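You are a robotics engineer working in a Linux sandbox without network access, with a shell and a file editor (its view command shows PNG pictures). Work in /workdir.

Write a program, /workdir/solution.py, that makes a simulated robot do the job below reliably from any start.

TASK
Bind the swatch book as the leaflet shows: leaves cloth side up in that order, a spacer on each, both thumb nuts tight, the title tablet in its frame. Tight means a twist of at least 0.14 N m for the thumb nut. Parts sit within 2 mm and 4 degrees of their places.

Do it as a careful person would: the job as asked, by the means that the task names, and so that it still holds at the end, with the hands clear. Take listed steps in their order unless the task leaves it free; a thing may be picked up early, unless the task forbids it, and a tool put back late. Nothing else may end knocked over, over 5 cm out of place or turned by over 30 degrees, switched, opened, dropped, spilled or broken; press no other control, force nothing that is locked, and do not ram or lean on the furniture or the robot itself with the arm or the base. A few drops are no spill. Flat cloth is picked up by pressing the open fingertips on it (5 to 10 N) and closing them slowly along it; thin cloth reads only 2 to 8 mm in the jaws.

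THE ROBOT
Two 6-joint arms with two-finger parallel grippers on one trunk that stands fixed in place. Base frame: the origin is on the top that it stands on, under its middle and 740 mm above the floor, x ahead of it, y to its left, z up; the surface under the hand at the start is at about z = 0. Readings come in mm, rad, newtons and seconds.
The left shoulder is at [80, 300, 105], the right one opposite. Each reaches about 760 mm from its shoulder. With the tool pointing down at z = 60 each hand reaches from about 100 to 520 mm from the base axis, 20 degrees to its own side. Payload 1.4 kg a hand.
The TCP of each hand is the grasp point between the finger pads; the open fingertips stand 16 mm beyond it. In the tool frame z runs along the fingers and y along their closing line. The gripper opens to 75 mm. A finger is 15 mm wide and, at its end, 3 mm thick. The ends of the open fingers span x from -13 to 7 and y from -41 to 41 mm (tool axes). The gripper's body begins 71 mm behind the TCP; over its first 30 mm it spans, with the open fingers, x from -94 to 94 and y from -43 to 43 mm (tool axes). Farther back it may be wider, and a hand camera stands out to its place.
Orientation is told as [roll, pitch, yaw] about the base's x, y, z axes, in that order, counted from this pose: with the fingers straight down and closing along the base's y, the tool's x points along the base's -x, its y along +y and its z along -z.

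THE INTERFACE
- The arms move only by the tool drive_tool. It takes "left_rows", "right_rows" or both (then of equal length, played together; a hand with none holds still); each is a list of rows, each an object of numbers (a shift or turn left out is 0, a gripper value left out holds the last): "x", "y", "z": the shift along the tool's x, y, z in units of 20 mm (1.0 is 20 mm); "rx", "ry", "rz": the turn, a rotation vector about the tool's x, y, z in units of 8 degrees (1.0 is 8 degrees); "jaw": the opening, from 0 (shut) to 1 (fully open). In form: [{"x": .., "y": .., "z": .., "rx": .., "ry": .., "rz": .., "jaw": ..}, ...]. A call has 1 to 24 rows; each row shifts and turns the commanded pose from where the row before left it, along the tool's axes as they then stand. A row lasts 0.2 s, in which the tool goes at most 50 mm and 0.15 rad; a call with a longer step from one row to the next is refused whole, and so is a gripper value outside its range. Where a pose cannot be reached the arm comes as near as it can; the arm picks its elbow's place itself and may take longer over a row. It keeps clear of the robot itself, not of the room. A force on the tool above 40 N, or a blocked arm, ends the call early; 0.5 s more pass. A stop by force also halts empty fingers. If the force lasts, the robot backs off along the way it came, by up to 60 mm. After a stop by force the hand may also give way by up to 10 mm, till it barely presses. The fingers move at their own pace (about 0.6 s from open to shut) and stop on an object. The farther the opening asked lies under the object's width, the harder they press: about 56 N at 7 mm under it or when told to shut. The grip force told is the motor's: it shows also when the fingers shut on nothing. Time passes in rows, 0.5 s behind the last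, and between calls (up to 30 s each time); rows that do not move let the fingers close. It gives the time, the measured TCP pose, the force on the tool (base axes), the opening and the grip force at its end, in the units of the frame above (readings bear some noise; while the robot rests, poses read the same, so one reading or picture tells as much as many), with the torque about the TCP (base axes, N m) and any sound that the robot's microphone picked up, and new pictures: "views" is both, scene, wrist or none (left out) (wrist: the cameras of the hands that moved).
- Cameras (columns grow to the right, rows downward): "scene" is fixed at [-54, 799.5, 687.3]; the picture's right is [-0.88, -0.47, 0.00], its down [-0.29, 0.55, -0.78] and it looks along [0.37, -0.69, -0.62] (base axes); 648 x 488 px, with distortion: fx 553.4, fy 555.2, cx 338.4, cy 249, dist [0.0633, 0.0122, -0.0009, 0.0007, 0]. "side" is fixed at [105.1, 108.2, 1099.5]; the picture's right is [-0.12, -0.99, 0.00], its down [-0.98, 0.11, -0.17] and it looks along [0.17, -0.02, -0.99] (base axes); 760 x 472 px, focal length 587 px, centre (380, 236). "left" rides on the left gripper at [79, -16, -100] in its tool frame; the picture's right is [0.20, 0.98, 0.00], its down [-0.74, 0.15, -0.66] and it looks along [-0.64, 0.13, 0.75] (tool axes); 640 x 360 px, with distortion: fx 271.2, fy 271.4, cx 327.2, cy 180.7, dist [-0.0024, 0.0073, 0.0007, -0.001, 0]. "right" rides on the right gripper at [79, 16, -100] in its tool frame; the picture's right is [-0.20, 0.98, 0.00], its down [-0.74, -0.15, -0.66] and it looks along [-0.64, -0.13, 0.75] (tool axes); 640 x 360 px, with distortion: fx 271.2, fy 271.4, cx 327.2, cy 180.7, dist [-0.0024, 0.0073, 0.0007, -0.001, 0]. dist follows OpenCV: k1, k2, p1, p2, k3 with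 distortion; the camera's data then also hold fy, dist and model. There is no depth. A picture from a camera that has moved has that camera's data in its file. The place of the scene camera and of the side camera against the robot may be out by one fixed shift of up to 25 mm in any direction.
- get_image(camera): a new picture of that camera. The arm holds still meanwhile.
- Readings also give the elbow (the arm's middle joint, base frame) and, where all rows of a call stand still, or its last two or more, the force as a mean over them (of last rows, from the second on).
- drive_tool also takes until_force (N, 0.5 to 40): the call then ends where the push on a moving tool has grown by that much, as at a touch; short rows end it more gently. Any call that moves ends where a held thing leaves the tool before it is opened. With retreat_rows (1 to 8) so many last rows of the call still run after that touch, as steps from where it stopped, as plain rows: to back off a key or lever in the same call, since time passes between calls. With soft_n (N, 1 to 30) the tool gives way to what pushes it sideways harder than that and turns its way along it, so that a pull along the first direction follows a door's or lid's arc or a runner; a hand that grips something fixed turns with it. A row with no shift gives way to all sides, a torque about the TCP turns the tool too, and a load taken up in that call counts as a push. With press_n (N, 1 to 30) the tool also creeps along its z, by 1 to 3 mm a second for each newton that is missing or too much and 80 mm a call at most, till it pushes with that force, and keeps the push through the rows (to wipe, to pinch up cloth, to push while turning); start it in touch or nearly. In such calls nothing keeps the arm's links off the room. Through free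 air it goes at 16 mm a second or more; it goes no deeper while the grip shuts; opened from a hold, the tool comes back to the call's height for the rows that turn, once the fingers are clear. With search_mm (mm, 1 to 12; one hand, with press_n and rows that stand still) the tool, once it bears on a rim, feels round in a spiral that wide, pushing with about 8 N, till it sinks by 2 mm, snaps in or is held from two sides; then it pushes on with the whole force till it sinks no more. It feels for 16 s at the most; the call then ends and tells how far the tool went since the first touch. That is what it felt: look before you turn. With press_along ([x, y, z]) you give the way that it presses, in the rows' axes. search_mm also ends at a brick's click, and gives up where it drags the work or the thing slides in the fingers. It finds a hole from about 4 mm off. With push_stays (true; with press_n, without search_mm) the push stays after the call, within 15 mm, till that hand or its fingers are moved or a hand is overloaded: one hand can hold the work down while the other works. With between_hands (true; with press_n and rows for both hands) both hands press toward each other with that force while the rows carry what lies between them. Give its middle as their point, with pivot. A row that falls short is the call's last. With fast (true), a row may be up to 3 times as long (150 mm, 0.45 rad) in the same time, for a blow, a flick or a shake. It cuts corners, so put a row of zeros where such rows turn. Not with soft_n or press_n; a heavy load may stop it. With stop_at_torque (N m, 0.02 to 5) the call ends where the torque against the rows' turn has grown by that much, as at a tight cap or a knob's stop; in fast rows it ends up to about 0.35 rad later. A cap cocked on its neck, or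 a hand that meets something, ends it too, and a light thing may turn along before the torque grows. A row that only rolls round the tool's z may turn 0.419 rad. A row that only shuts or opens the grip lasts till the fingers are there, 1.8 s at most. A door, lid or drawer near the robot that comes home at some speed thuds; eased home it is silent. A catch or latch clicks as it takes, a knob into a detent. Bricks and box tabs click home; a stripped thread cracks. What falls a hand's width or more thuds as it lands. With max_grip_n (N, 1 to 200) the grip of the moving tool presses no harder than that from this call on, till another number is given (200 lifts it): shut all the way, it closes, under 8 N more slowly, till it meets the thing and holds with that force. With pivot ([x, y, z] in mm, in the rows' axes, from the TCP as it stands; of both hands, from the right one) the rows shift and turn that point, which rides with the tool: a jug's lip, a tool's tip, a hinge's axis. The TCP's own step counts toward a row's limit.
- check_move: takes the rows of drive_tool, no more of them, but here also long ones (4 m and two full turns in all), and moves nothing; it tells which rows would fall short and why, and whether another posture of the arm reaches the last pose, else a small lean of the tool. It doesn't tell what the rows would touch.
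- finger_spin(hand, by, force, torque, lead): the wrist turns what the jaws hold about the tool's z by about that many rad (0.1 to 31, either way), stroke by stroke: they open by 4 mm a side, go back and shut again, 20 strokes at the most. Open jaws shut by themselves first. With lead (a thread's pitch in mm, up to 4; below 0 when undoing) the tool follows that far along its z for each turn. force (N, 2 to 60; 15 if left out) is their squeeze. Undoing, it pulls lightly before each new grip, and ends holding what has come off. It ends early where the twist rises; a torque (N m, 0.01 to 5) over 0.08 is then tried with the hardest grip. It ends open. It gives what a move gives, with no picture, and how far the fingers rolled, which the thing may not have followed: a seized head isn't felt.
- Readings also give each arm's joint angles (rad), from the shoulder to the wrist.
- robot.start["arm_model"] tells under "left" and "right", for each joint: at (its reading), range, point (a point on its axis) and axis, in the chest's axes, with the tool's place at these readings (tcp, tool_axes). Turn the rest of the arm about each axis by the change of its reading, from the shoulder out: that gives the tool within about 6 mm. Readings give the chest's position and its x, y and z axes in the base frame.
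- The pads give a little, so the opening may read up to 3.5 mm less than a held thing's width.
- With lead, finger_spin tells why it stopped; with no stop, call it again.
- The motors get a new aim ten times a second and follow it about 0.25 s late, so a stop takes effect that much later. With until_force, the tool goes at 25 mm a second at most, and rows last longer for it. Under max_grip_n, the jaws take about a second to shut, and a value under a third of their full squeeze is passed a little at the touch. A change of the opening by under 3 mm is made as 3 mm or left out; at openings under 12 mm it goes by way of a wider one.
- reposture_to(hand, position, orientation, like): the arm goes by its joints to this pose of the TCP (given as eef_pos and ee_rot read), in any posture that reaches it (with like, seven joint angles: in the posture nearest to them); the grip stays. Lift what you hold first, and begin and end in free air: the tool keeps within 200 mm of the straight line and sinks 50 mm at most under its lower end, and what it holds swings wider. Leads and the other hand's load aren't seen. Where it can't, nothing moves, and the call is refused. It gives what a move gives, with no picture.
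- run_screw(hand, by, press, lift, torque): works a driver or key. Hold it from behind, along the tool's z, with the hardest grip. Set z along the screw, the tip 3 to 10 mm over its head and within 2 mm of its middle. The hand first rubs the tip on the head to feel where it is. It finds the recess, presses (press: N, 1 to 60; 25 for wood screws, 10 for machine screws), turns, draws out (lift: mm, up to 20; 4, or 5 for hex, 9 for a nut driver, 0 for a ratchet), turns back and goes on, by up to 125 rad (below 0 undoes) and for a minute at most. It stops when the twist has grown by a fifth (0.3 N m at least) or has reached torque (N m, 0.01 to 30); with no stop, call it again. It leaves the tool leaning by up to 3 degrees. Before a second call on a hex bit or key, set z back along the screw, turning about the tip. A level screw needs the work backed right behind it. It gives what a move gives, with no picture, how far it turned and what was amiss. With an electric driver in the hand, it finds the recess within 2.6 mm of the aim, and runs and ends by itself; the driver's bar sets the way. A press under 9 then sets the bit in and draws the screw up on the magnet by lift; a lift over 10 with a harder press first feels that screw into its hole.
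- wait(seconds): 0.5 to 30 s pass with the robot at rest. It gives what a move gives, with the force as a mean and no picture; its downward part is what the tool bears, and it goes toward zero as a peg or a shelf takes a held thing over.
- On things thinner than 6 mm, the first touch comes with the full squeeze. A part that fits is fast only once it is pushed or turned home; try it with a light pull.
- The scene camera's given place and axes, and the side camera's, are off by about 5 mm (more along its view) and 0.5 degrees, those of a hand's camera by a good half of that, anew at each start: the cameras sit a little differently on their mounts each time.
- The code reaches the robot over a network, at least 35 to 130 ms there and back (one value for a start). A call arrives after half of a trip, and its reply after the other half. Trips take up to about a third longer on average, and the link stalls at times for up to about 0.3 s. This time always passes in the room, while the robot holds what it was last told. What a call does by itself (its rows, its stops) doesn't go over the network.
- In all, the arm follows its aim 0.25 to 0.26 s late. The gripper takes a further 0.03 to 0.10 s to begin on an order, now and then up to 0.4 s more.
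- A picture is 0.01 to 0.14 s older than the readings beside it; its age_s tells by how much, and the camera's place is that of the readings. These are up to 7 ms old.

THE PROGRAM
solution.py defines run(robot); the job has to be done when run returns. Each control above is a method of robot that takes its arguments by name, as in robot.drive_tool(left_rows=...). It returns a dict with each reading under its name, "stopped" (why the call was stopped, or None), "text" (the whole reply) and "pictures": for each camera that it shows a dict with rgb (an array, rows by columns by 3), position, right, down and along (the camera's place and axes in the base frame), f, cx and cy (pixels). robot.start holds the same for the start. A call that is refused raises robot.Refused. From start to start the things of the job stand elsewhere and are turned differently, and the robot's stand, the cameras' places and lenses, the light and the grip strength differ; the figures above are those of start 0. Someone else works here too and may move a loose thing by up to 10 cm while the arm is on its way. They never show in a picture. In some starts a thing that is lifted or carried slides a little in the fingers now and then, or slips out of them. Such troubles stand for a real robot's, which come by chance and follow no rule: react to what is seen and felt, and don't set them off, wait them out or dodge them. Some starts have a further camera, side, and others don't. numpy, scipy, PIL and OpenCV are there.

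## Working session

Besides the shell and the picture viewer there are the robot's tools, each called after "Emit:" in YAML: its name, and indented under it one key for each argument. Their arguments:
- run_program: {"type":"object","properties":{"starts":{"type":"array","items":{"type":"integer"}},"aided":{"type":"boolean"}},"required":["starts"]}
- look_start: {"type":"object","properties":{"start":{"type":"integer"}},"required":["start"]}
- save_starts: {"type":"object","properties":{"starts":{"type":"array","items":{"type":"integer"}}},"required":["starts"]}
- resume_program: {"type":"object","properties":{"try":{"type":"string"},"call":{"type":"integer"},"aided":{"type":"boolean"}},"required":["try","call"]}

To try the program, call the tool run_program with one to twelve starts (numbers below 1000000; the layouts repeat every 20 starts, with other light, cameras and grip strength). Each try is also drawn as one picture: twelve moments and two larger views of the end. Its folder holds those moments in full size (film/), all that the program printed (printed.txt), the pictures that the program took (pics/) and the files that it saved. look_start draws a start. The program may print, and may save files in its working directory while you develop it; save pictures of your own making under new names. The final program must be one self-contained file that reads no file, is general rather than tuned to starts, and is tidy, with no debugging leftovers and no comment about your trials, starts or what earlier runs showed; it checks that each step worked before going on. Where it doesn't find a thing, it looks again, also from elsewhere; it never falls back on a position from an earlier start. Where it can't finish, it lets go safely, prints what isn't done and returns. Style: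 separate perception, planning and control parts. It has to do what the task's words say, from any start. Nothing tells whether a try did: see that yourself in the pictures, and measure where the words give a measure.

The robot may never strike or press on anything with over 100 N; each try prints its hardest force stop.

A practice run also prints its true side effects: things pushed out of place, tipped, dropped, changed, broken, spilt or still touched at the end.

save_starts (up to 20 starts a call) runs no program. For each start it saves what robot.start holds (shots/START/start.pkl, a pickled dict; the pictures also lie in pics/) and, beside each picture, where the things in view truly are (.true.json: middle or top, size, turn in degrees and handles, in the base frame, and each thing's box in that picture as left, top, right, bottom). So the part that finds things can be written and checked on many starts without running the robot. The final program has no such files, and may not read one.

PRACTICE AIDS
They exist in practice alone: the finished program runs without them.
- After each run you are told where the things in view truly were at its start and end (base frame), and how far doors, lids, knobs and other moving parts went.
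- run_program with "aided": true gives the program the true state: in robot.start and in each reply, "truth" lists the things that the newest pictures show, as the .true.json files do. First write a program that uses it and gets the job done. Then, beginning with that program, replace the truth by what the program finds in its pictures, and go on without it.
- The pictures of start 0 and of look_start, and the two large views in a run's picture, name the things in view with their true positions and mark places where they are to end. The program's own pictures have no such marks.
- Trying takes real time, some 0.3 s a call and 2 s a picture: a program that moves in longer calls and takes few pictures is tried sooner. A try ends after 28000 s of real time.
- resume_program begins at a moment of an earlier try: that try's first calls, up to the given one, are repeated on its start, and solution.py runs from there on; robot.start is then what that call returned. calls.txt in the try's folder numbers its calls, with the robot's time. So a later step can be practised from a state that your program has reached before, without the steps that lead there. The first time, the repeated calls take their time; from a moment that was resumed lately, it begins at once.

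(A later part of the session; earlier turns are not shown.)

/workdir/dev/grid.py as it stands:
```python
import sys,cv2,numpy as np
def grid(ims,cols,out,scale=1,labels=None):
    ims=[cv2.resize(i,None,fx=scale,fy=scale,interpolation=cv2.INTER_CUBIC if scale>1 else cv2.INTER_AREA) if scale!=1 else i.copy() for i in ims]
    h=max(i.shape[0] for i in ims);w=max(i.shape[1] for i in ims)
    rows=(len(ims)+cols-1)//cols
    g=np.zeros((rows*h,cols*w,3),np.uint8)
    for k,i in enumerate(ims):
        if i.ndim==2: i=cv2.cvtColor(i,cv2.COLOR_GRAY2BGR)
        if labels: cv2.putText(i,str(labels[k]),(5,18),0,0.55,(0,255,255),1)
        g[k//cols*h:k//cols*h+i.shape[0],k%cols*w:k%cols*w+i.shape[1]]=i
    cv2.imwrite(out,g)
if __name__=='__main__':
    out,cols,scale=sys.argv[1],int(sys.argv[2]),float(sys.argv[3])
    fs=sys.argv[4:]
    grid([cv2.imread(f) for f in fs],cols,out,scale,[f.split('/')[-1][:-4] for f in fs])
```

```bash
cd /workdir && cat src/3a_scene.py src/3b_finder.py
```

```text
# ======================================================================================================
# Perception: the scene
# ======================================================================================================

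SEEN = 0.5  # the share of a body's edges that has to show
CLOSE, FAR = 270.0, 480.0  # distances from the camera
SLID = 2.8  # a nut that is this far from its place in the fingers has slid
LEVEL_AXES = np.eye(3)[:2]

# Slacks
NEAR = ((3.0, 3.0, 0.05), (0.05, 0.05, 2.5))
ASKEW = ((4.0, 4.0, 4.0), (6.0, 4.0, 3.5))
GRIPPED = ((0.6, 0.4, 0.6), (0.6, 0.5, 0.5))
SLIPPED = ((4.0, 1.0, 3.0), (3.0, 7.0, 2.0))


@functools.lru_cache(maxsize=None)
def hand_model(opening):
    return Body("hand", hand_shape(opening), np.eye(4))


class Scene:
    """What is known of the things on the table. The binding board anchors it."""

    def __init__(self):
        self.board = self.back_cover = self.leaflet = None
        self.parts = [Part("leaf", cloth) for cloth in CLOTHS]
        self.parts += [Part(kind) for kind in ["front cover"] + ["spacer"] * len(CLOTHS) + ["tablet", "nut", "nut"]]
        self.fixtures = [Body("trunk", [Cylinder(0, 60, (0, 300), "finger")], np.eye(4))]

    def anchor(self, book):
        self.board = Body("board", board_shape(), book)
        self.back_cover = Body("back cover", back_cover_shape(), shifted(book, UP * BOARD_TOP),
                               ((0.3, 0.3, 0.05), (0.05, 0.05, 0.15)))
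        for part in self.parts:
            part.pose = book

    @property
    def bodies(self):
        return [self.board, self.back_cover] + [part for part in self.parts if part.found]

    def enter(self, part, place):
        """Notes where a part lies, and the riser under it if it lies on one."""
        if part.kind == "tablet" and place[:3, 0] @ part.pose[:3, 0] < 0:  # both its ends look alike
            place = place @ flat(yaw=np.pi)
        part.pose, part.found, part.gone = place, True, False
        if abs(place[2, 3] - RISER_TOP) < 1 and self.level_under(part, place) == BOARD_TOP:
            low, high = part.skeleton.min(axis=0), part.skeleton.max(axis=0)
            riser = box((low[0] + 4, high[0] - 4), min(high[1] - 7, 10), (BOARD_TOP - RISER_TOP, -0.5), "block")
            self.fixtures.append(Body("riser", [riser], place))

    def over_board(self, points, inset=0.0):
        x, y, _ = np.moveaxis(carry(inverse(self.board.pose), points), -1, 0)
        return (np.minimum(x - BOARD_X[0], BOARD_X[1] - x) > inset) & (np.minimum(y - BOARD_Y[0], BOARD_Y[1] - y) > inset)

    def floor(self, point):
        return BOARD_TOP * self.over_board(point)

    def level_under(self, part, place):
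        """The height of the highest other thing under a part's middle."""
        others = [body for body in self.bodies if body is not part and not body.held]
        foot = carry(place, part.middle) * (1, 1, 0)
        way = cast_rays(others, foot + UP * 1000, foot[None])[0][0]
        return round(max(0.0, 1000 * (1 - way)), 1)

    def glance(self, arm):
        """A picture with the camera's place as the arm knows it, and the covariance of that."""
        data = arm.snapshot()
        camera, covariance = arm.calibration.expect(arm.joints, arm.mount)
        picture = Picture(data, camera)
        picture.cover(hand_model(round(arm.opening)).at(camera @ inverse(arm.mount)), 3)
        return picture, covariance

    def look(self, arm):
        """Takes a picture, fixes the camera's place from it, measures what the arm holds and notes what has gone."""
        picture, covariance = self.glance(arm)
        guessed = picture.pose
        if arm.load:
            arm.load.pose = guessed @ inverse(arm.mount) @ arm.grip
            self.measure_load(picture, arm.load, arm.pose[:3, 2])
            arm.grip = arm.mount @ inverse(guessed) @ arm.load.pose
        poses = {body: body.pose for body in self.bodies if not body.held}
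        fit = Fit([picture], covariance, list(poses), self.bodies)
        fit.search_camera(list(poses))
        if np.trace(covariance[3:, 3:]) > DEG ** 2:
            fit.search_camera(list(poses), 0.3)
        fit.refine()
        for body, place in poses.items():
            body.pose = place
        if sum(fit.count[body] * (fit.support[body] - 0.45) for body in poses) > 0:
            arm.calibration.learn(arm.joints, arm.mount, picture.pose, fit.covariance)
            for part in self.parts:
                if part in poses and not part.fitted and fit.count[part] > 25 and fit.support[part] < 0.2 \
                        and picture.shows_well(part, 380):
                    part.lose()
        else:
            picture.pose = guessed
        if arm.load:
            arm.load.pose = picture.pose @ inverse(arm.mount) @ arm.grip
        picture.fit = fit
        return picture

    def try_pose(self, pictures, body, place, slack):
        """Fits one body from a guess; gives the share of its edges that then show, and its pose."""
        trial = body.at(place)
        trial.slack = slack
        fit = Fit(pictures, np.eye(6) * 1e-10, [trial], [other for other in self.bodies if other is not body] + [trial])
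        fit.search_body(trial)
        fit.refine()
        return fit.support[trial] * min(1.0, fit.count[trial] / 25), trial.pose

    def silhouette(self, picture, nut):
        others = [body for body in self.bodies if body.shape is not nut.shape and length(body.centre - nut.centre) < 200]
        return Silhouette(picture, nut.centre, others)

    def trace(self, pictures, nut, axes):
        """Shifts a nut along some axes till it covers the brass in the pictures; gives how well, and its pose."""
        for _ in range(5):
            silhouettes = [self.silhouette(picture, nut) for picture in pictures]
            slopes = np.vstack([silhouette.project(nut.centre + axes).T for silhouette in silhouettes])
            misses = np.concatenate([silhouette.miss(nut) for silhouette in silhouettes])
            nut = nut.at(shifted(nut.pose, np.linalg.lstsq(slopes, misses, rcond=None)[0] @ axes))
        overlap = np.mean([silhouette.overlap(nut) for silhouette in silhouettes])
        return (1.5 * overlap - 0.5) * (np.abs(misses).mean() < 1.5), nut.pose

    def measure_nut(self, picture, nut, downward):
        """A held nut's distance from the camera hardly shows. A small offset is taken to lie across the line of
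        sight, a large one to be a slide down the fingers."""
        sight = unit(nut.centre - picture.eye)
        nut.support, place = self.trace([picture], nut, unit(downward - sight * (downward @ sight))[None])
        nut.slide = length(place[:3, 3] - nut.position) * (nut.support > SEEN)
        if nut.slide > SLID:
            nut.pose = self.trace([picture], nut, downward[None])[1]
        elif nut.support > 0.87:
            nut.pose = place

    def measure_load(self, picture, load, downward):
        if load.kind == "nut":
            return self.measure_nut(picture, load, downward)
        firm, slipped = (self.try_pose([picture], load, load.pose, slack) for slack in (GRIPPED, SLIPPED))
        load.support, place = slipped if slipped[0] > firm[0] + 0.1 else firm
        if load.support > SEEN:
            load.pose = place

    def measure(self, pictures, body, slack=NEAR):
        """Updates a body's pose if it shows near it."""
        if body.name == "nut":
            body.support, place = self.trace(pictures, body, LEVEL_AXES)
        else:
            body.support, place = self.try_pose(pictures, body, body.pose, slack)
        if body.support > SEEN:
            body.pose = place
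        return body.support > SEEN


# ======================================================================================================
# Perception: finding things, and reading the leaflet
# ======================================================================================================

ROUGH = ((4.0, 4.0, 0.05), (0.05, 0.05, 3.5))
NUT_STANCES = np.array([0, 52, 90, 180]) * DEG  # the tilts at which a nut comes to rest
LEAFLET_LEAN = 30 * DEG
LEAFLET_CLOTHS = ((88, 219), (-45, 220), (-178, 221), (88, 133), (-45, 133))  # of each leaf that a panel adds


def tone(rgb):
    return np.log(np.add(rgb, 8.0)) @ OPPONENT.T


def likeness(tones, colour):
    """How well tones fit a colour, from 0 to 1. Brightness and saturation may differ more than hue."""
    hue = (tone(colour) - tone(COLOURS["paper"]))[1:]
    along = unit(hue + 1e-6)
    error = tones - tone(colour)
    parts = (error[..., 0] / 0.45, error[..., 1:] @ along / (0.07 + 0.25 * length(hue)),
             error[..., 1:] @ (-along[1], along[0]) / (0.06 + 0.08 * length(hue)))
    return np.exp(-0.5 * sum(part ** 2 for part in parts))


def template(body):
    """Points on a body's outline seen from above, and points inside it by colour, all counted from its middle."""
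    corners = (body.skeleton - body.middle)[:, :2]
    hull = corners[ConvexHull(corners).vertices]
    hull = np.vstack([hull, hull[:1]])
    way = np.r_[0, np.cumsum(length(np.diff(hull, axis=0)))]
    outline = np.transpose([np.interp(np.linspace(0, way[-1], 28, endpoint=False), way, axis) for axis in hull.T])
    inside = np.vstack([outline * (0.9, 0.7), outline * (0.8, 0.2)])
    colours = cast_rays([body.at(np.eye(4))], body.middle + UP * 5000, np.c_[inside, np.zeros(56)] + body.middle)[1]
    kinds, index, counts = np.unique(colours, axis=0, return_inverse=True, return_counts=True)
    return outline, [(tuple(kinds[k]), inside[index.ravel() == k]) for k in np.flatnonzero(counts >= 6)]


def slid(part, place, eye, level):
    """A part's place moved along the line of sight to a level."""
    sight = carry(place, part.middle) - eye
    return shifted(place, sight * (level - place[2, 3]) / sight[2])


class PlanView:
    """A picture redrawn as seen from above, with its colours balanced on the board."""

    CELL, CELLS, LEVEL = 2.5, 340, 13.0

    def __init__(self, picture, over_board):
        steps = (np.arange(self.CELLS) - self.CELLS / 2) * self.CELL
        self.points = np.stack(np.meshgrid(steps + picture.eye[0], steps + picture.eye[1], self.LEVEL, indexing="ij"),
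                               axis=-1)[:, :, 0]
        pixels = picture.project(self.points)
        self.shown = picture.shows(pixels) & (length(self.points - picture.eye) < 500)
        self.tones = tone(picture.colours(pixels))
        board = self.shown & (over_board(self.points) if over_board else True)
        for _ in range(8):
            weights = likeness(self.tones[board], COLOURS["board"])
            self.tones -= weights @ (self.tones[board] - tone(COLOURS["board"])) / (weights.sum() + 20)
        self.best_likeness = np.max([likeness(self.tones, colour) for colour in COLOURS.values()], axis=0) + 0.02
        slopes = np.gradient(cv2.GaussianBlur(self.tones * (1, 1.5, 1.5), (0, 0), 0.8), axis=(0, 1))
        self.edges = cv2.dilate(np.clip(length(np.dstack(slopes)) / 0.07 - 0.4, 0, 1), np.ones((3, 3)))

    def mean(self, values, cells, offsets):
        """The mean of a map over points around each of some cells; 0 where too few of them show."""
        rows, columns = np.moveaxis(np.clip(cells[:, None] + (offsets / self.CELL).round().astype(int),
                                            0, self.CELLS - 1), -1, 0)
        shown = self.shown[rows, columns]
        return (values[rows, columns] * shown).sum(axis=1) / np.maximum(shown.sum(axis=1), 0.7 * len(offsets))

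    def candidates(self, body, count=5):
        """Scores, middles and yaws of places where a body may lie."""
        outline, areas = template(body)
        maps = [likeness(self.tones, colour) ** 2 / self.best_likeness * self.shown for colour, _ in areas]
        reach = np.ones((int(body.size / 2 / self.CELL) | 1,) * 2)
        cells = np.argwhere(self.shown & np.all([cv2.dilate(values, reach) > 0.4 for values in maps], axis=0))
        cells = cells[cells.sum(axis=1) % 2 == 0]
        yaws = np.arange(0, 360 if len(areas) > 1 else 180 if body.size > 30 else 1, 6) * DEG
        scores = np.zeros((len(yaws), len(cells)))
        for score, yaw in zip(scores, yaws):
            turned, alive = turn(UP * yaw)[:2, :2].T, np.arange(len(cells))
            score[:] = 1
            for values, (_, inside) in zip(maps, areas):
                score[alive] *= self.mean(values, cells[alive], inside @ turned) ** (1 / len(areas))
                alive = np.flatnonzero(score > 0.2)
            score[score <= 0.2] = 0
            score[alive] *= self.mean(self.edges, cells[alive], outline @ turned) ** 2
            if len(areas) == 1 and body.name != "spacer":  # a spacer has the table's colour
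                score[alive] *= (1 - self.mean(maps[0], cells[alive], (outline + 9 * unit(outline)) @ turned)) ** 2
        found, best = [], scores.max(axis=0)
        while len(found) < count and len(best) and best.max() > 0.2:
            k = best.argmax()
            found.append((best[k], self.points[tuple(cells[k])], yaws[scores[:, k].argmax()]))
            best[length(cells - cells[k]) * self.CELL < min(body.size * 0.8, 35)] = 0
        return found


class Finder:
    """Finds the board, the parts and the leaflet in pictures and enters them in the scene."""

    def __init__(self, scene):
        self.scene = scene

    def find_book(self, arm):
        """Ties an arm to the scene if the back cover shows in its place on the board. The first arm anchors it."""
        picture, _ = self.scene.glance(arm)
        cover, fits = Body("back cover", back_cover_shape(), np.eye(4)), []
        for _, middle, yaw in PlanView(picture, None).candidates(cover, 2):
            orbit = np.eye(6)  # the camera is mostly off by a turn about what it shows
            orbit[:3, 3:] = np.cross(picture.eye - middle, np.eye(3))
            covariance = orbit @ spread(np.eye(4), (6, 6, 10), (3, 3, 3)) @ orbit.T
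            for book in (flat(*middle[:2], 0, yaw + half) @ flat(-cover.middle[0]) for half in (0, np.pi)):
                bodies = [Body("board", board_shape(), book), cover.at(shifted(book, UP * BOARD_TOP))]
                fits.append(Fit([copy.copy(picture)], covariance, bodies))
                for scale in (1.0, 0.5, 0.2):
                    fits[-1].search_camera(bodies, scale)
                fits[-1].refine()
        fit = max(fits, key=lambda trial: min(trial.support.values()), default=None)
        if fit is None or min(fit.support.values()) < 0.65:
            return False
        book, seen = fit.bodies[0].pose, fit.picture.pose
        if not self.scene.board:
            self.scene.anchor(flat(*picture.eye[:2], 0, twist_between(seen, picture.pose)[5]) @ flat(*-seen[:2, 3]) @ book)
        arm.calibration.learn(arm.joints, arm.mount, self.scene.board.pose @ inverse(book) @ seen, 4 * fit.covariance)
        self.fits=fits
        return True

    def find_parts(self, pictures):
        """Enters the missing parts that show in two or more pictures; nuts, and parts that lie on others, only from
        close ones. Gives the points where such pictures are lacking, the likeliest first."""
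        missing, hints = [part for part in self.scene.parts if not part.found], []
        for picture in pictures if missing else ():
            picture.plan = picture.plan or PlanView(picture, self.scene.over_board)
        for name in dict.fromkeys(part.name for part in missing):
            alike = [part for part in missing if part.name == name]
            candidates = [(score, self.covers(picture, middle), picture, middle, yaw) for picture in pictures
                          for score, middle, yaw in picture.plan.candidates(alike[0])]
            candidates.sort(key=lambda candidate: 0.4 * candidate[1] - candidate[0])
            for score, overlaps, picture, middle, yaw in candidates[:len(pictures) * len(alike) + 4]:
                if not alike or self.is_known(picture, alike[0], middle) or self.is_printed(picture, middle):
                    continue
                support, place = self.first_fit(picture, alike[0], middle, yaw)
                trial = alike[0].at(place)
                views = [view for view in pictures if view.shows_well(trial, CLOSE if overlaps or name == "nut" else FAR)]
                if support > 0.3 and len(views) < 2:
                    hints.append((score * support * (0.5 if overlaps else 1), name, trial.centre))
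                elif support > 0.3:
                    place = self.locate(views, trial, 0.65 if overlaps else 0.55)
                    if place is not None:
                        self.scene.enter(alike.pop(0), place)
        lacking = {part.name for part in missing if not part.found}
        return [hint for hint in sorted(hints, key=lambda hint: -hint[0]) if hint[1] in lacking]

    def covers(self, picture, point):
        """Whether a known thing, the board aside, shows at a point."""
        return bool(np.isfinite(cast_rays(self.scene.bodies[1:], picture.eye, point[None])[0][0]))

    def is_printed(self, picture, point):
        """Whether a point lies behind the leaflet, which shows pictures of the parts."""
        return cast_rays([self.scene.leaflet], picture.eye, point[None])[0][0] < 1.03

    def find_again(self, pictures, part):
        """Enters a part that has gone if it lies where it was, or right under there."""
        fallen = flat(*part.position[:2], self.scene.level_under(part, part.pose), heading(part.pose))
        for guess in (part.pose, fallen) if pictures and part.kind != "nut" else ():
            support, place = self.scene.try_pose(pictures, part, guess, NEAR)
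            if support > 0.75:
                return self.scene.enter(part, place)

    def is_known(self, picture, part, point):
        """Whether a point lies in line with a found part of the same name."""
        sight = unit(point - picture.eye)
        return any(length(np.cross(other.centre - picture.eye, sight)) < 0.6 * part.width
                   for other in self.scene.parts if other.found and other.name == part.name)

    def first_fit(self, picture, part, point, yaw):
        """Fits a part where the line of sight to a point meets what is known."""
        way = min(cast_rays(self.scene.bodies, picture.eye, point[None])[0][0], picture.eye[2] / (picture.eye - point)[2])
        level = (picture.eye + way * (point - picture.eye))[2]
        guess = flat(*point, yaw) @ flat(*-part.middle * (1, 1, 1.5))
        guess = slid(part, guess, picture.eye, level + (4 if level < RISER_TOP and part.kind != "nut" else 0))
        return self.scene.try_pose([picture], part, guess, ROUGH)

    def locate(self, views, part, needed):
        """The pose of a part if it shows near its guessed one in most views, or None."""
        sightings = [(view, *self.scene.try_pose([view], part, part.pose, ROUGH)) for view in views]
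        sightings = sorted(sightings, key=lambda sighting: -sighting[1])[:max(2, len(views) * 3 // 4)]
        self.note = [round(s[1], 2) for s in sightings], len(views)
        if sightings[-1][1] < 0.3:
            return None
        views, supports, places = zip(*sightings)
        if part.kind == "nut":
            support, place = self.fit_stance(views, part, places)
        else:
            scatter, place = self.fit_level(views, part, places)
            support = np.mean(supports) * (scatter < 2.5)
            if support < 0.8 and all(view.shows_well(part, CLOSE) for view in views):
                askew = self.scene.try_pose(views, part, place, ASKEW)
                support, place = askew if askew[0] > support + 0.12 else (support, place)
        self.note += (round(support, 2), round(tilt(place) / DEG))
        sunken = min(body.distance(part.at(place).points()).min() for body in self.scene.bodies)
        return place if support > needed and sunken > -2.5 else None

    def fit_level(self, views, part, places):
        """Lays a flat part on the level on which the views agree best; gives their scatter and its pose."""
        levels = {self.scene.level_under(part, part.pose), self.scene.floor(part.centre)}
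        trials = []
        for level in levels | ({RISER_TOP} if self.scene.over_board(part.centre) else set()):
            laid = np.array([slid(part, place, view.eye, level) for view, place in zip(views, places)])
            middle = np.median(laid[:, :3, 3], axis=0)
            scatter = np.median(length(laid[:, :3, 3] - middle)) - 0.4 * (level == RISER_TOP)
            trials.append((scatter, flat(*middle, heading(laid.mean(axis=0)))))
        return min(trials, key=lambda trial: trial[0])

    def fit_stance(self, views, nut, places):
        """Stands a nut in the way that fits its silhouettes best; gives how well, and its pose."""
        level, trials = self.scene.level_under(nut, nut.pose), []
        silhouettes = [self.scene.silhouette(view, nut.at(place)) for view, place in zip(views, places)]
        for angle in NUT_STANCES:
            for yaw in np.arange(0, 360, 10 if 0 < angle < np.pi else 360) * DEG:
                turned = flat(yaw=yaw) @ pose(turn((0, angle, 0)))
                head = carry(turned, UP * NUT_HEAD)
                height = level + head[2] - carry(turned, nut.skeleton)[:, 2].min()
                feet = [slid(nut, place, view.eye, height - NUT_HEAD)[:3, 3] for view, place in zip(views, places)]
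                trial = nut.at(shifted(turned, np.mean(feet, axis=0) + UP * NUT_HEAD - head))
                score = np.mean([silhouette.overlap(trial) for silhouette in silhouettes]) + 0.025 * (angle == 0)
                if angle == np.pi:
                    score += 0.4 * (np.mean([silhouette.is_dark_at(trial.position) for silhouette in silhouettes]) - 0.5)
                trials.append((score, trial))
        return self.scene.trace(views, max(trials, key=lambda trial: trial[0])[1], LEVEL_AXES)

    def read_leaflet(self, picture):
        """The cloths in the leaflet's order, or None. The leaflet leans along one of the board's long sides."""
        book = self.scene.board.pose
        side = np.sign(book[:3, 1] @ picture.pose[:3, 2])
        foot = book @ flat(np.mean(BOARD_X), BOARD_Y[int(side > 0)], BOARD_TOP, side * np.pi / 2)
        places = np.array([foot @ flat(back, 0, 0, yaw * DEG) @ pose(turn((0, LEAFLET_LEAN, 0))) @ flat(0, aside, up)
                           for back in range(-5, 50, 9) for yaw in (-4, 0, 4)
                           for aside in range(-120, 121, 4) for up in (-6, -3, 0, 3, 6)])
        samples = np.array([[(0, y + dy, z + dz) for dy, dz in ((-9, -2), (0, -2.5), (0, 2.5), (9, 2), (0, 20))]
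                            for y, z in LEAFLET_CLOTHS]).reshape(-1, 3)
        pixels = picture.project(samples @ places[:, :3, :3].transpose(0, 2, 1) + places[:, None, :3, 3])
        tones = tone(picture.colours(pixels)).reshape(len(places), 5, 5, 3)
        hues = (tones[:, :, :4] - tones[:, :, 4:])[..., 1:]
        cloths = np.array([tone(COLOURS[cloth]) - tone(COLOURS["paper"]) for cloth in CLOTHS])[:, 1:]
        errors = length(hues[:, :, :, None] - 1.2 * cloths) / length(cloths)
        fits = np.exp(-2 * errors ** 2).mean(axis=2) * picture.shows(pixels).reshape(-1, 5, 5).all(axis=2)[..., None]
        orders = np.array(list(itertools.permutations(range(5))))
        scores = fits[:, np.arange(5), orders].min(axis=2)
        place, order = np.unravel_index(scores.argmax(), scores.shape)
        self.leaflet_score = scores.max(), np.sort(scores.max(axis=0))[-2]
        if scores.max() < 0.35:
            return None
        self.scene.leaflet = Body("leaflet", leaflet_shape(), places[place])
        self.scene.fixtures.append(self.scene.leaflet)
        return [CLOTHS[k] for k in orders[order]]
```

```bash
cd /workdir && cat src/0_geometry.py src/1_shapes.py; cat dev/logproxy.py
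```

```text
"""Binds the swatch book: leaves and spacers in the leaflet's order, front cover, thumb nuts, title tablet.

Perception fits edge models of the parts to the pictures of the hand cameras; every fit also tells where the
camera truly is, which calibrates the arms. Planning chooses grips, views and hand-over spots. Control moves
the arms and checks each step. Lengths are in mm and angles in rad; poses are 4 x 4 matrices.
"""
import copy
import functools
import itertools

import cv2
import numpy as np
from scipy.ndimage import binary_closing, binary_dilation, binary_fill_holes, binary_opening, gaussian_filter1d
from scipy.spatial import ConvexHull
from scipy.spatial.transform import Rotation


class Trouble(Exception):
    """A step did not work."""


class Lost(Trouble):
    """A part is not where it was thought to be."""

    def __init__(self, part, why):
        super().__init__(f"the {part.name} {why}")
        part.lose()


# ======================================================================================================
# Geometry
# ======================================================================================================

DEG = np.pi / 180
UP = np.array([0.0, 0.0, 1.0])
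FINGERS_DOWN = np.diag([-1.0, 1.0, -1.0])


def pose(rotation=np.eye(3), position=(0, 0, 0)):
    matrix = np.eye(4)
    matrix[:3, :3], matrix[:3, 3] = rotation, position
    return matrix


def turn(vector):
    return cv2.Rodrigues(np.array(vector, float))[0]


def turn_vector(rotation):
    return Rotation.from_matrix(rotation).as_rotvec()


def flat(x=0.0, y=0.0, z=0.0, yaw=0.0):
    """The pose of something that lies level."""
    return pose(turn(UP * yaw), (x, y, z))


def tool_pose(position, yaw, lean=0.0):
    """Fingers down, the camera looking along yaw; lean swings the fingertips that way."""
    return pose(turn(UP * yaw) @ turn([0, -lean, 0]) @ FINGERS_DOWN, position)


def inverse(frame):
    return pose(frame[:3, :3].T, -frame[:3, :3].T @ frame[:3, 3])


def carry(frame, points):
    return np.asarray(points, float) @ frame[:3, :3].T + frame[:3, 3]


def shifted(frame, shift):
    return pose(frame[:3, :3], frame[:3, 3] + shift)


def nudged(frame, twist):
    """The frame shifted by twist[:3] and turned about its own origin by twist[3:], both in outer axes."""
    return pose(turn(twist[3:]) @ frame[:3, :3], frame[:3, 3] + twist[:3])


def twist_between(start, end):
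    return np.r_[end[:3, 3] - start[:3, 3], turn_vector(end[:3, :3] @ start[:3, :3].T)]


def heading(frame):
    return np.arctan2(frame[1, 0], frame[0, 0])


def tool_yaw(tool):
    return np.arctan2(-tool[0, 1], tool[1, 1])


def tilt(frame):
    return np.arccos(np.clip(frame[2, 2], -1, 1))


def wrapped(angle):
    return (angle + np.pi) % (2 * np.pi) - np.pi


def length(vectors):
    return np.linalg.norm(vectors, axis=-1)


def unit(vectors):
    return vectors / np.maximum(length(vectors), 1e-9)[..., None]


def spread(frame, shifts, degrees):
    """The covariance, in outer axes, of a twist with these deviations along the frame's own axes."""
    axes = np.kron(np.eye(2), frame[:3, :3])
    return axes @ np.diag(np.r_[shifts, np.multiply(degrees, DEG)] ** 2) @ axes.T


# ======================================================================================================
# Perception: what the things look like
# ======================================================================================================

# Typical RGB values of upward faces; only their ratios are used.
COLOURS = {
    "table": (113, 114, 107), "board": (120, 102, 73), "block": (88, 66, 42), "card": (205, 196, 161),
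    "lining": (178, 159, 118), "spacer": (114, 108, 94), "cover": (38, 34, 26), "spine": (49, 47, 43),
    "brass": (98, 68, 14), "hole": (28, 23, 16), "finger": (24, 22, 20), "paper": (200, 194, 176),
    "red": (104, 43, 39), "yellow": (167, 129, 48), "green": (54, 78, 48), "blue": (75, 93, 131),
    "purple": (97, 66, 101),
}
CLOTHS = ("red", "yellow", "green", "blue", "purple")

BOARD_TOP = 6.0
RISER_TOP = 14.0
BOARD_X, BOARD_Y = (-393.0, 507.0), (-124.9, 204.9)  # in the book's frame
POSTS = (-24.0, 24.0)  # along the book, whose origin lies midway between them
BACK_COVER_TOP, POST_TOP = 4.3, 44.0  # over the back cover's underside
FRAME_MIDDLE = 100.7
FRAME_FLOOR, FRAME_RIM = 4.2, 7.2  # over the front cover's underside
TABLET = (64.0, 22.0, 5.0)  # its length, width and height
NUT_HEAD = 9.3  # the height of its middle
FINGERTIP = 16.0  # beyond the TCP
FULL_OPENING = 75.0


def ring(x, y, z, radius, count=16):
    angles = np.arange(count) * 2 * np.pi / count
    return np.c_[x + radius * np.cos(angles), y + radius * np.sin(angles), np.full(count, z)]


def closed(points):
    return np.stack([points, np.roll(points, -1, axis=0)], axis=1)


class Solid:
    """A convex piece of one colour. It hides what is behind it and, if sharp, offers its edges."""

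    def __init__(self, corners, colour, sharp=True):
        self.corners, self.colour, self.sharp = np.array(corners, float), colour, sharp
        self.planes = np.unique(ConvexHull(self.corners).equations.round(6), axis=0)
        on_plane = np.abs(self.corners @ self.planes[:, :3].T + self.planes[:, 3]) < 1e-3
        pairs = [pair for pair in itertools.combinations(range(len(self.corners)), 2)
                 if (on_plane[pair[0]] & on_plane[pair[1]]).sum() == 2]
        self.segments = self.corners[np.array(pairs)]

    def edges(self, eye):
        return self.segments

    def skeleton(self):
        """Points along the edges, at most 8 mm apart."""
        points = [np.linspace(start, end, int(length(end - start) / 8) + 2) for start, end in self.segments]
        return np.unique(np.vstack(points).round(3), axis=0)


class Cylinder(Solid):
    """Stands upright at x. Two radii make it a cone."""

    def __init__(self, x, radius, heights, colour):
        self.x, self.ends = x, list(zip(heights, np.broadcast_to(radius, 2)))
        self.rims = [ring(x, 0, z, radius, max(24, int(5 * radius))) for z, radius in self.ends]
        super().__init__(np.vstack([ring(x, 0, z, radius, 24) for z, radius in self.ends]), colour)

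    def edges(self, eye):
        towards = eye[:2] - (self.x, 0)
        aside = np.arccos(min(1.0, self.ends[0][1] / length(towards)))
        angles = np.arctan2(towards[1], towards[0]) + np.array([aside, -aside])
        flanks = [[(self.x + radius * np.cos(a), radius * np.sin(a), z) for z, radius in self.ends] for a in angles]
        return np.vstack([flanks] + [closed(rim) for rim in self.rims])

    def skeleton(self):
        count = int((self.ends[1][0] - self.ends[0][0]) / 8) + 2
        return np.vstack([ring(self.x, 0, z, radius, 12) for z, radius in np.linspace(*self.ends, count)])


def box(xs, ys, zs, colour, sharp=True):
    """A half width may stand for ys."""
    ys = (-ys, ys) if np.isscalar(ys) else ys
    return Solid(list(itertools.product(xs, ys, zs)), colour, sharp)


def holes(top):
    return [Cylinder(x, 3.45, (top - 0.1, top + 0.02), "hole") for x in POSTS]


def board_shape():
    shape = [box(BOARD_X, BOARD_Y, (0, BOARD_TOP), "board")]
    shape += [box(xs, ys, (BOARD_TOP, 9.5), "block")
              for xs in ((-23, 17.2), (97.1, 137)) for ys in ((28.7, 40.6), (-40.6, -28.7))]
    return shape + [box(xs, 20, (BOARD_TOP, 9.5), "block") for xs in ((-50.6, -38.7), (156.8, 168.6))]


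def back_cover_shape():
    return [box((-37.9, 155.9), 27.85, (0, 4.3), "cover"), box((-34.2, 152.3), 25.15, (4.3, 4.4), "lining"),
            *[Cylinder(x, 2.9, (4.3, POST_TOP - 1), "brass") for x in POSTS]]


def leaf_shape(cloth):
    return [box((-38, 152), 27, (0, 2.5), "card"), box((53.3, 150.6), 25.5, (2.5, 5.5), cloth), *holes(2.5)]


def spacer_shape():
    return [box((-38, 38), 26.9, (0, 3), "spacer"), *holes(3)]


def front_cover_shape():
    bars = [((-34.6, 34.6), (11.6, 13.6)), ((-34.6, 34.6), (-13.6, -11.6)), ((-34.6, -32.6), 11.6),
            ((32.6, 34.6), 11.6)]
    return [box((-37.9, 38.5), 27.85, (0, 4.2), "spine"), box((38.5, 155.9), 27.85, (0, 4.2), "cover"),
            box((-35.6, 35.6), 14, (4.2, 5), "brass"), *holes(5),
            *[box(np.add(xs, FRAME_MIDDLE), ys, (FRAME_FLOOR, FRAME_RIM), "brass") for xs, ys in bars]]


def tablet_shape():
    return [box((-TABLET[0] / 2, TABLET[0] / 2), TABLET[1] / 2, (0, TABLET[2]), "card")]


def nut_shape():
    sections = ((6.5, (0, 5.3)), ((8.1, 10.8), (5.3, 6.8)), (10.8, (6.8, 12.3)), ((10.8, 6.0), (12.3, 14)))
    return [Cylinder(0, radius, heights, "brass") for radius, heights in sections]


def leaflet_shape():
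    """The origin lies at the middle of its foot; x points into the sheet, and z up along it."""
    return [box((0, 4), 210, (0, 297), "paper")]


# Sections of the finger on the tool's +y side with the jaws shut, from its tip up: z, then the x of its back
# and the y of its pad and of its outside. Its front, which faces the camera, lies at x = 6.9.
FINGER_SECTIONS = ((16.0, -5.2, -0.1, 2.7), (-10.4, -28.1, 0.7, 7.45), (-45.3, -59.4, 3.3, 21.85))


def hand_shape(opening):
    shape = [box((-20, 12), 42, (-90, -63), "finger", sharp=False)]
    for side in (1, -1):
        sections = [(np.array([(6.9, pad, z), (6.9, outside, z), (back, pad, z), (back, pad + 2.8, z)])
                     + (0, opening / 2, 0)) * (1, side, 1) for z, back, pad, outside in FINGER_SECTIONS]
        shape += [Solid(np.vstack(sections[k:k + 2]), "finger") for k in (0, 1)]
        shape.append(box((-60, 7), side * (opening / 2 + np.array([3, 24])), (-72, -45.3), "finger", sharp=False))
    return shape


class Body:
    """A rigid thing. slack holds how far it may be from its pose: mm along, and degrees about, its own axes."""

    def __init__(self, name, shape, place, slack=None):
        self.name, self.shape, self.pose, self.slack = name, shape, place, slack
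        self.held = False
        self.skeleton = np.vstack([solid.skeleton() for solid in shape])
        self.size = np.ptp(self.skeleton, axis=0).max()
        self.middle = (self.skeleton.min(axis=0) + self.skeleton.max(axis=0)) / 2

    @property
    def position(self):
        return self.pose[:3, 3]

    @property
    def centre(self):
        return carry(self.pose, self.middle)

    def points(self):
        return carry(self.pose, self.skeleton)

    def distance(self, points):
        """A lower bound of each point's distance from the body; negative inside."""
        local = carry(inverse(self.pose), points)
        return np.min([(local @ solid.planes[:, :3].T + solid.planes[:, 3]).max(axis=-1) for solid in self.shape], axis=0)

    def at(self, place):
        """A copy at another place."""
        other = copy.copy(self)
        other.pose = place
        return other


class Part(Body):
    """A loose part. Its origin lies on its underside: between its holes, or else at its middle."""

    RESTING = ((1.0, 1.0, 0.15), (0.15, 0.15, 0.5))
    #        kind: how wide it is across the fingers, and how much it adds to the pile at the posts
    SIZES = {"leaf": (54, 2.4), "spacer": (54, 3.0), "front cover": (56, 5.0), "tablet": (22, 0), "nut": (22, 0)}

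    def __init__(self, kind, cloth=None):
        shapes = {"leaf": lambda: leaf_shape(cloth), "spacer": spacer_shape, "front cover": front_cover_shape,
                  "tablet": tablet_shape, "nut": nut_shape}
        super().__init__(f"{cloth} leaf" if cloth else kind, shapes[kind](), np.eye(4), self.RESTING)
        self.kind = kind
        self.width, self.thickness = self.SIZES[kind]
        self.found = self.fitted = False
        self.gone = False  # it went missing from its pose, and has not been looked for yet
        self.support = self.slide = 0.0  # of its latest measurement

    def lose(self):
        self.found, self.gone = False, True
import pickle as _pk, time as _time, traceback as _tb, sys as _sys
np.set_printoptions(precision=2,suppress=True,linewidth=250)
DEBUG=1
_LOG=dict(n=0,k=-1,data=[],job=None)
class Proxy:
    def __init__(s,robot,n=0): s._r=robot; s.start=robot.start; _LOG['n']=n; s.Refused=robot.Refused; _LOG['truth']=robot.start.get('truth');_LOG['t']=robot.start['t']
    def __getattr__(s,k):
        f=getattr(s._r,k)
        def call(**kw):
            _LOG['n']+=1; r=f(**kw);_LOG['t']=r.get('t',_LOG['t'])
            if r.get('stopped') and 'stop_at_torque' not in kw: print('   STOPPED',_LOG['n'],k,r['stopped'])
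            if 'sound' in r.get('text',''): print('   SOUND',_LOG['n'],[l for l in r['text'].split('\n') if 'sound' in l])
            if r.get('truth'): _LOG['truth']=r['truth']
            if k=='get_image': _LOG['k']+=1
            return r
        return call
def tw(a,b): return twist_between(a,b)*[1,1,1,57.3,57.3,57.3]
def pz(p): return np.r_[p[:3,3],Rotation.from_matrix(p[:3,:3]).as_euler('xyz',degrees=True)].round(1)
def _things():
    T=_LOG.get('truth') or []
    return T.get('things',T) if isinstance(T,dict) else T
def _world():
    for t in _things():
        if t['name']=='binding board': _LOG['by']=t['centre'][1]
    b=_LOG['job'].scene.board
    return flat(330,_LOG['by']+57,0,-90*DEG)@inverse(b.pose) if 'by' in _LOG and b else None
def truth_of(body):
    W=_world()
    if W is None: return ''
    mid=carry(W,body.centre)
    T=[t for t in _things() if body.name.split()[0] in t['name'] and 'centre' in t]
    if not T: return 'no truth'
    t=min(T,key=lambda t:length(np.array(t['centre'])-mid));return 'ERR %s yaw %.1f/%s tilt %.1f/%s'%((mid-t['centre']).round(1),heading(W@body.pose)/DEG,t['yaw'],tilt(body.pose)/DEG,t['tilt'])
def _wrap(cls,name,after):
    f=getattr(cls,name)
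    def g(self,*a,**k): return after(f,self,*a,**k)
    setattr(cls,name,g)
def _note(sc,arm,pic):
    _LOG['data'].append(dict(n=_LOG['n'],k=_LOG['k'],side=arm.side,pose=pic.pose,mount=arm.mount,opening=arm.opening,bodies=[(b.name,b.pose,b.held) for b in sc.bodies],leaflet=sc.leaflet and sc.leaflet.pose))
def _look(f,self,arm,*a,**k):
    before=arm.pose;g=arm.grip;was=[p for p in self.parts if p.found];t=_time.process_time();pic=f(self,arm,*a,**k);t=_time.process_time()-t
    fit=pic.fit;n=sum(fit.count.values());sup=sum(fit.count[b]*fit.support[b] for b in fit.count)/max(n,1)
    print('  look',_LOG['n'],arm.side[0],pz(arm.pose)[:3].round(),'innov',tw(before,arm.pose).round(1),'n%d %.2f'%(n,sup),'t%.1f'%t,'F',arm.reply.get(arm.side+'_contact_force'),*['GONE '+p.name for p in was if not p.found])
    if arm.load: print('      load %.2f'%arm.load.support,pz(arm.load.pose),'dgrip',tw(g,arm.grip).round(1),'slide %.1f'%arm.load.slide if arm.load.kind=='nut' else '',truth_of(arm.load))
    _note(self,arm,pic);return pic
_wrap(Scene,'look',_look)
def _measure(f,self,pic,body,*a,**k):
    b=body.pose;r=f(self,pic,body,*a,**k);print('      measure',body.name,'%.2f'%body.support,pz(body.pose),'d',tw(b,body.pose).round(1),truth_of(body));return r
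_wrap(Scene,'measure',_measure)
def _enter(f,self,part,place):
    f(self,part,place);print('    FOUND',part.name,pz(part.pose),str(getattr(_LOG['job'].finder,'note','')).replace('np.float64',''),truth_of(part))
_wrap(Scene,'enter',_enter)
def _find(f,self,pics):
    t=_time.process_time();h=f(self,pics);print('  find_parts',len(pics),'t%.1f'%(_time.process_time()-t),'missing',[p.name for p in self.scene.parts if not p.found],'hints',[(round(float(s),2),n,p.round().tolist()) for s,n,p in h[:5]]);return h
_wrap(Finder,'find_parts',_find)
def _book(f,self,arm):
    r=f(self,arm);print('  find_book',_LOG['n'],arm.side,r,pz(self.scene.board.pose) if r else '');return r
_wrap(Finder,'find_book',_book)
def _leaflet(f,self,pic):
    r=f(self,pic);print('  leaflet',r,np.array(self.leaflet_score),pz(self.scene.leaflet.pose) if r else '');return r
_wrap(Finder,'read_leaflet',_leaflet)
def _jaws(f,self,*a,**k):
    r=f(self,*a,**k)
    if a[0]==0 or len(a)>1: print('      jaws',_LOG['n'],self.opening,self.reply[self.side+'_grasp_force'])
    return r
_wrap(Arm,'set_jaws',_jaws)
def _home(f,self,target,*a,**k):
    n=_LOG['n'];f(self,target,*a,**k);print('      home_in',_LOG['n'],'tries',_LOG['n']-n,tw(target,self.pose))
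_wrap(Arm,'home_in',_home)
def _roll(f,self,angle,*a,**k):
    j=self.joints[5];r=f(self,angle,*a,**k)
    if angle>0: print('      roll',_LOG['n'],'%.2f'%angle,'%.2f->%.2f'%(j,self.joints[5]),r,pz(self.pose)[:3],'F',self.reply[self.side+'_contact_force'],'T',self.reply[self.side+'_ft_torque'][2])
    return r
_wrap(Arm,'roll',_roll)
def _twist(f,self):
    r=f(self);print('      twist %.3f'%r);return r
_wrap(Arm,'twist',_twist)
def _serr(f,self,tablet,goal):
    r=f(self,tablet,goal);print('      SEATED',_LOG['n'],r,tw(goal,tablet.pose),[(t['centre'],t['yaw'],t['tilt']) for t in _things() if 'tablet' in t['name'] or 'front' in t['name']]);return r
_wrap(Handling,'is_seated',_serr)
def _stir(f,self,*a,**k):
    print(_LOG['n'],'== nudge',a[1:]);return f(self,*a,**k)
_wrap(Handling,'nudge',_stir)
for _n in ('pick','put_down','thread','screw','seat'):
    def _step(f,self,arm,*a,_n=_n,**k):
        part=arm.load or a[0]
        print(_LOG['n'],'==',_n,arm.side,part.name,'t',_LOG['t'],pz(part.pose) if _n=='pick' else pz(a[0]),('tool '+str(pz(part.pose@inverse(a[1])))) if _n=='pick' else '');return f(self,arm,*a,**k)
    _wrap(Handling,_n,_step)
def _insert(f,self,arm,goal,depth,is_in,*a):
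    last=[None]
    def logged(place):
        r=is_in(place)
        if last[0]!=_LOG['n']: print('      IS_IN',_LOG['n'],r,pz(place))
        last[0]=_LOG['n'];return r
    return f(self,arm,goal,depth,logged,*a)
_wrap(Handling,'insert',_insert)
def save_state():
    job=_LOG['job'];keep=[(a.robot,a.reply) for a in job.arms],job.failures,job.finder.__dict__.pop('fits',None),job.finder.__dict__.pop('trials',None)
    for a in job.arms: a.robot=None;a.reply={k:v for k,v in a.reply.items() if k not in('pictures',)}
    job.failures=None
    _pk.dump((_LOG['n'],_LOG.get('by'),job),open('state_%04d.pkl'%_LOG['n'],'wb'))
    for a,(r,p) in zip(job.arms,keep[0]): a.robot=r;a.reply=p
    job.failures=keep[1]
    _pk.dump(_LOG['data'],open('data.pkl','wb'))
def _next(f,self,name,*a):
    save_state();print(_LOG['n'],'#### next',name,'t',_LOG['t'],'cpu %.0f'%_time.process_time());return f(self,name,*a)
_wrap(Job,'next_part',_next)
def _init(f,self,*a):
    _LOG['job']=self;f(self,*a)
_wrap(Job,'__init__',_init)
import types as _ty
_m=_sys.modules['sol']=_ty.ModuleType('sol')
for _k,_v in list(globals().items()):
    if isinstance(_v,type) and _v.__module__==__name__: _v.__module__='sol';setattr(_m,_k,_v)
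def resume(robot,path):
    n,by,job=_pk.load(open(path,'rb'));robot=Proxy(robot,n);_LOG['job']=job
    if by is not None: _LOG['by']=by
    for a in job.arms: a.robot=robot
    job.failures=(Trouble,robot.Refused)
    sc=job.scene;sc.back_cover.shape=back_cover_shape();sc.fixtures[0].shape=Scene().fixtures[0].shape
    for p,q in zip(sc.parts,Scene().parts): p.shape,p.skeleton,p.middle=q.shape,q.skeleton,q.middle
    return job
_run=run
def run(robot):
    import io,contextlib
    out=open('log.txt','w',buffering=1)
    with contextlib.redirect_stdout(out):
        try:
            if 'STATE' in globals():
                job=resume(robot,STATE);EXPERIMENT(job) if 'EXPERIMENT' in globals() else job.work()
            else: _run(Proxy(robot))
        except Exception: _tb.print_exc(file=out)
        finally: _pk.dump(_LOG['data'],open('data.pkl','wb'))
        print('END',_LOG['n'],'t',_LOG['t'],'cpu %.0f'%_time.process_time())
    L=open('log.txt').read().split('\n')
    print('\n'.join([l[:110] for l in L if l.startswith(('Trying','While','Not done','END','Traceback')) or 'Error' in l][-8:]))
```

```bash
cd /workdir && cat dev/t9.py dev/util.py; grep -n -E "####|Trying|FOUND front|Not done|== (pick|put_down|next_carry)" runs/027_start57/log.txt | tail -40; ls runs/027_start57 | head -60
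```

```text
from util import *
import sol
def load_job(path):
    n,by,job=pickle.load(open(path,'rb'));return job
if __name__=='__main__':
    job=load_job(sys.argv[1]);P=job.planner;part=[p for p in job.scene.parts if p.kind=='front cover'][0]
    arm,grip,spot=P.next_carry(part,job.scene.back_cover.pose@flat(z=31))
    a=part.pose@inverse(grip);b=P.release_place(part,spot,grip)@inverse(grip);print(arm.side,pz(a),pz(b))
    arm.load,arm.grip=part,grip
    A,B=arm.lifted(a,70),arm.lifted(b,70);ja,jb=arm.joints_for(A),arm.joints_for(B);print(arm.chain.limits.T)
    for j in np.linspace(ja,jb,12):
        t=arm.calibration.tool(j);l=arm.lifted(t,70);k=arm.calibration.joints_for(l,j);print(j,k,pz(l),round(arm.chain.margin(k),2))
import sys; sys.path.insert(0,'/workdir/dev')
from sol import *
from grid import grid
import pickle, time
np.set_printoptions(precision=2,suppress=True,linewidth=200)
def read_pose(rd,s): return pose(Rotation.from_euler('xyz',rd[s+'_ee_rot']).as_matrix()@FINGERS_DOWN,rd[s+'_eef_pos'])
def data_pose(d):
    u,_,vt=np.linalg.svd(np.stack([d['right'],d['down'],d['along']],1));return pose(u@vt,d['position'])
def overlay(pic,bodies,scene=None,k=2,gamma=0.7):
    im=np.clip((pic.rgb[...,::-1]/255)**gamma*255,0,255).astype(np.uint8)
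    im=cv2.resize(im,None,fx=k,fy=k,interpolation=cv2.INTER_CUBIC)
    cs,_=cv2.findContours(cv2.resize(pic.covered,None,fx=k,fy=k,interpolation=cv2.INTER_NEAREST),cv2.RETR_LIST,cv2.CHAIN_APPROX_NONE)
    cv2.drawContours(im,cs,-1,(255,150,0),1)
    o=Outline([pic],bodies,scene or bodies)
    if len(o.points):
        off,f=o.matches(2.0)
        for p,a,b in zip(o.pixels,off,f):
            cv2.circle(im,tuple(np.round(((p+.5)*k-.5)*16).astype(int)),16 if k<3 else 24,(0,255,0) if b and abs(a)<1 else (0,255,255) if b else (0,0,255),-1,cv2.LINE_AA,4)
    return im
def scene_of(by):
    book=flat(330,by+57,0,-90*DEG)
    S=((1,1,.15),(.15,.15,.5))
    B=[Body('board',board_shape(),book),Body('back',back_cover_shape(),shifted(book,UP*6),((.4,.4,.05),(.05,.05,.2)))]
    for c,dy in dict(yellow=215,purple=305,blue=395,red=-305,green=-395).items(): B.append(Body(c,leaf_shape(c),flat(353,by+dy,14),S))
    B.append(Body('front',front_cover_shape(),flat(353,by-215,14),S))
    for dy in (160,270,380,-270,-380): B.append(Body('spacer',spacer_shape(),flat(255,by+dy,14,-90*DEG),S))
    B.append(Body('tablet',tablet_shape(),flat(455,by+80,14,-90*DEG),S))
    return B

import glob,json,os
def body_named(name,place,held=False):
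    if name=='board': b=Body(name,board_shape(),place)
    elif name=='back cover': b=Body(name,back_cover_shape(),place,((0.3, 0.3, 0.05), (0.05, 0.05, 0.15)))
    elif name.endswith('leaf'): b=Part('leaf',name.split()[0])
    else: b=Part(name)
    b.pose=place;b.held=held;b.found=True;return b
def load_run(run):
    D=pickle.load(open(f'/workdir/runs/{run}/data.pkl','rb'));fs=sorted((f for f in glob.glob(f'/workdir/runs/{run}/pics/*.png') if '/000_' not in f and f.endswith(('left.png','right.png'))),key=lambda f:int(os.path.basename(f).split('_')[0]))
    for d in D: d['file']=fs[d['k']]
    return {d['n']:d for d in D}
def raw(f):
    data=json.load(open(f[:-3]+'json'));data['rgb']=cv2.imread(f)[...,::-1];return data
def restore(d):
    pic=Picture(raw(d['file']),d['pose']);pic.cover(hand_model(round(d['opening'])).at(d['pose']@inverse(d['mount'])),3)
    sc=Scene();B=[body_named(*b) for b in d['bodies']];sc.board,sc.back_cover,sc.parts=B[0],B[1],B[2:]
    if d.get('leaflet') is not None: sc.leaflet=Body('leaflet',leaflet_shape(),d['leaflet']);sc.fixtures.append(sc.leaflet)
    return pic,sc
def pz(p): return np.r_[p[:3,3],Rotation.from_matrix(p[:3,:3]).as_euler('xyz',degrees=True)].round(1)
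173:253 #### next spacer t 419.3 cpu 103
174:253 == pick left spacer t 419.3 [233.3 411.1  14.    0.    0.   93.5] tool [233.3 411.1  27.  180.    0.  -86.5]
198:291 #### next blue leaf t 473.7 cpu 111
199:291 == pick left blue leaf t 473.7 [330.6 432.5  14.    0.    0.    3.6] tool [ 335.6  432.8   27.  -180.     0.  -176.4]
219:319 #### next spacer t 510.2 cpu 117
220:319 == pick right spacer t 510.2 [ 274.1 -238.    14.     0.     0.    93.7] tool [ 274.1 -238.    27.   180.     0.    93.7]
228:333 == put_down right spacer t 531.6 [ 230.4   -7.9    6.     0.     0.  -146.4] 
233:343 #### next spacer t 546.8 cpu 122
234:343 == pick left spacer t 546.8 [ 229.9   -7.7    6.     0.     0.  -146.3] tool [229.9  -7.7  22.  180.   -0.   33.7]
258:380 #### next purple leaf t 600.5 cpu 131
259:380 == pick left purple leaf t 600.5 [336.  343.   14.    0.    0.    3.6] tool [ 341.   343.3   27.  -180.     0.  -176.4]
279:410 #### next spacer t 638.5 cpu 137
280:410 == pick right spacer t 638.5 [ 281.3 -347.3   14.     0.     0.    93.7] tool [ 281.3 -347.3   27.  -180.     0.    93.7]
288:424 == put_down right spacer t 658.6 [ 230.4   -7.9    6.     0.     0.  -146.4] 
293:434 #### next spacer t 674.3 cpu 142
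294:434 == pick left spacer t 674.3 [ 229.5   -8.6    6.     0.    -0.  -146.4] tool [229.5  -8.6  22.  180.    0.   33.6]
318:473 #### next front cover t 730.0 cpu 151
319:473 == pick right front cover t 730.0 [ 369.  -176.3   14.     0.     0.     3.7] tool [ 428.9 -172.4   27.  -180.     0.  -176.3]
327:487 == put_down right front cover t 763.3 [416.4  26.1   6.    0.    0.  -76.4] 
332:497 #### next front cover t 780.7 cpu 169
333:497 == pick left front cover t 780.7 [416.3  26.1   6.   -0.    0.  -76.1] tool [ 413.4   37.7   22.  -180.    -0.   103.9]
337:Trying again: the front cover is not where it was.
338:504 #### next front cover t 796.2 cpu 171
342:    FOUND front cover [473.2   9.3   6.1  -1.2  -0.  -70.7] ([(0.59), (0.56)], 3, (0.76), 1) ERR [ 0.5 -0.1 -0.2] yaw -74.3/-74.0 tilt 1.2/0
344:Trying again: no grip on the front cover is within reach.
345:512 #### next front cover t 813.5 cpu 179
346:Trying again: no grip on the front cover is within reach.
347:512 #### next front cover t 813.5 cpu 180
348:Trying again: no grip on the front cover is within reach.
349:512 #### next front cover t 813.5 cpu 181
350:Trying again: no grip on the front cover is within reach.
351:512 #### next front cover t 813.5 cpu 182
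352:Trying again: no grip on the front cover is within reach.
353:512 #### next front cover t 813.5 cpu 183
354:Trying again: no grip on the front cover is within reach.
355:512 #### next front cover t 813.5 cpu 184
356:Trying again: no grip on the front cover is within reach.
357:512 #### next front cover t 813.5 cpu 185
358:Trying again: no grip on the front cover is within reach.
359:Not done: the front cover could not be fitted. Still to be fitted: front cover, tablet, nut, nut.
calls.txt
data.pkl
film
film.png
log.txt
pics
printed.txt
solution.py
state_0047.pkl
state_0069.pkl
state_0108.pkl
state_0139.pkl
state_0169.pkl
state_0199.pkl
state_0221.pkl
state_0253.pkl
state_0291.pkl
state_0319.pkl
state_0343.pkl
state_0380.pkl
state_0410.pkl
state_0434.pkl
state_0473.pkl
state_0497.pkl
state_0504.pkl
state_0512.pkl
```

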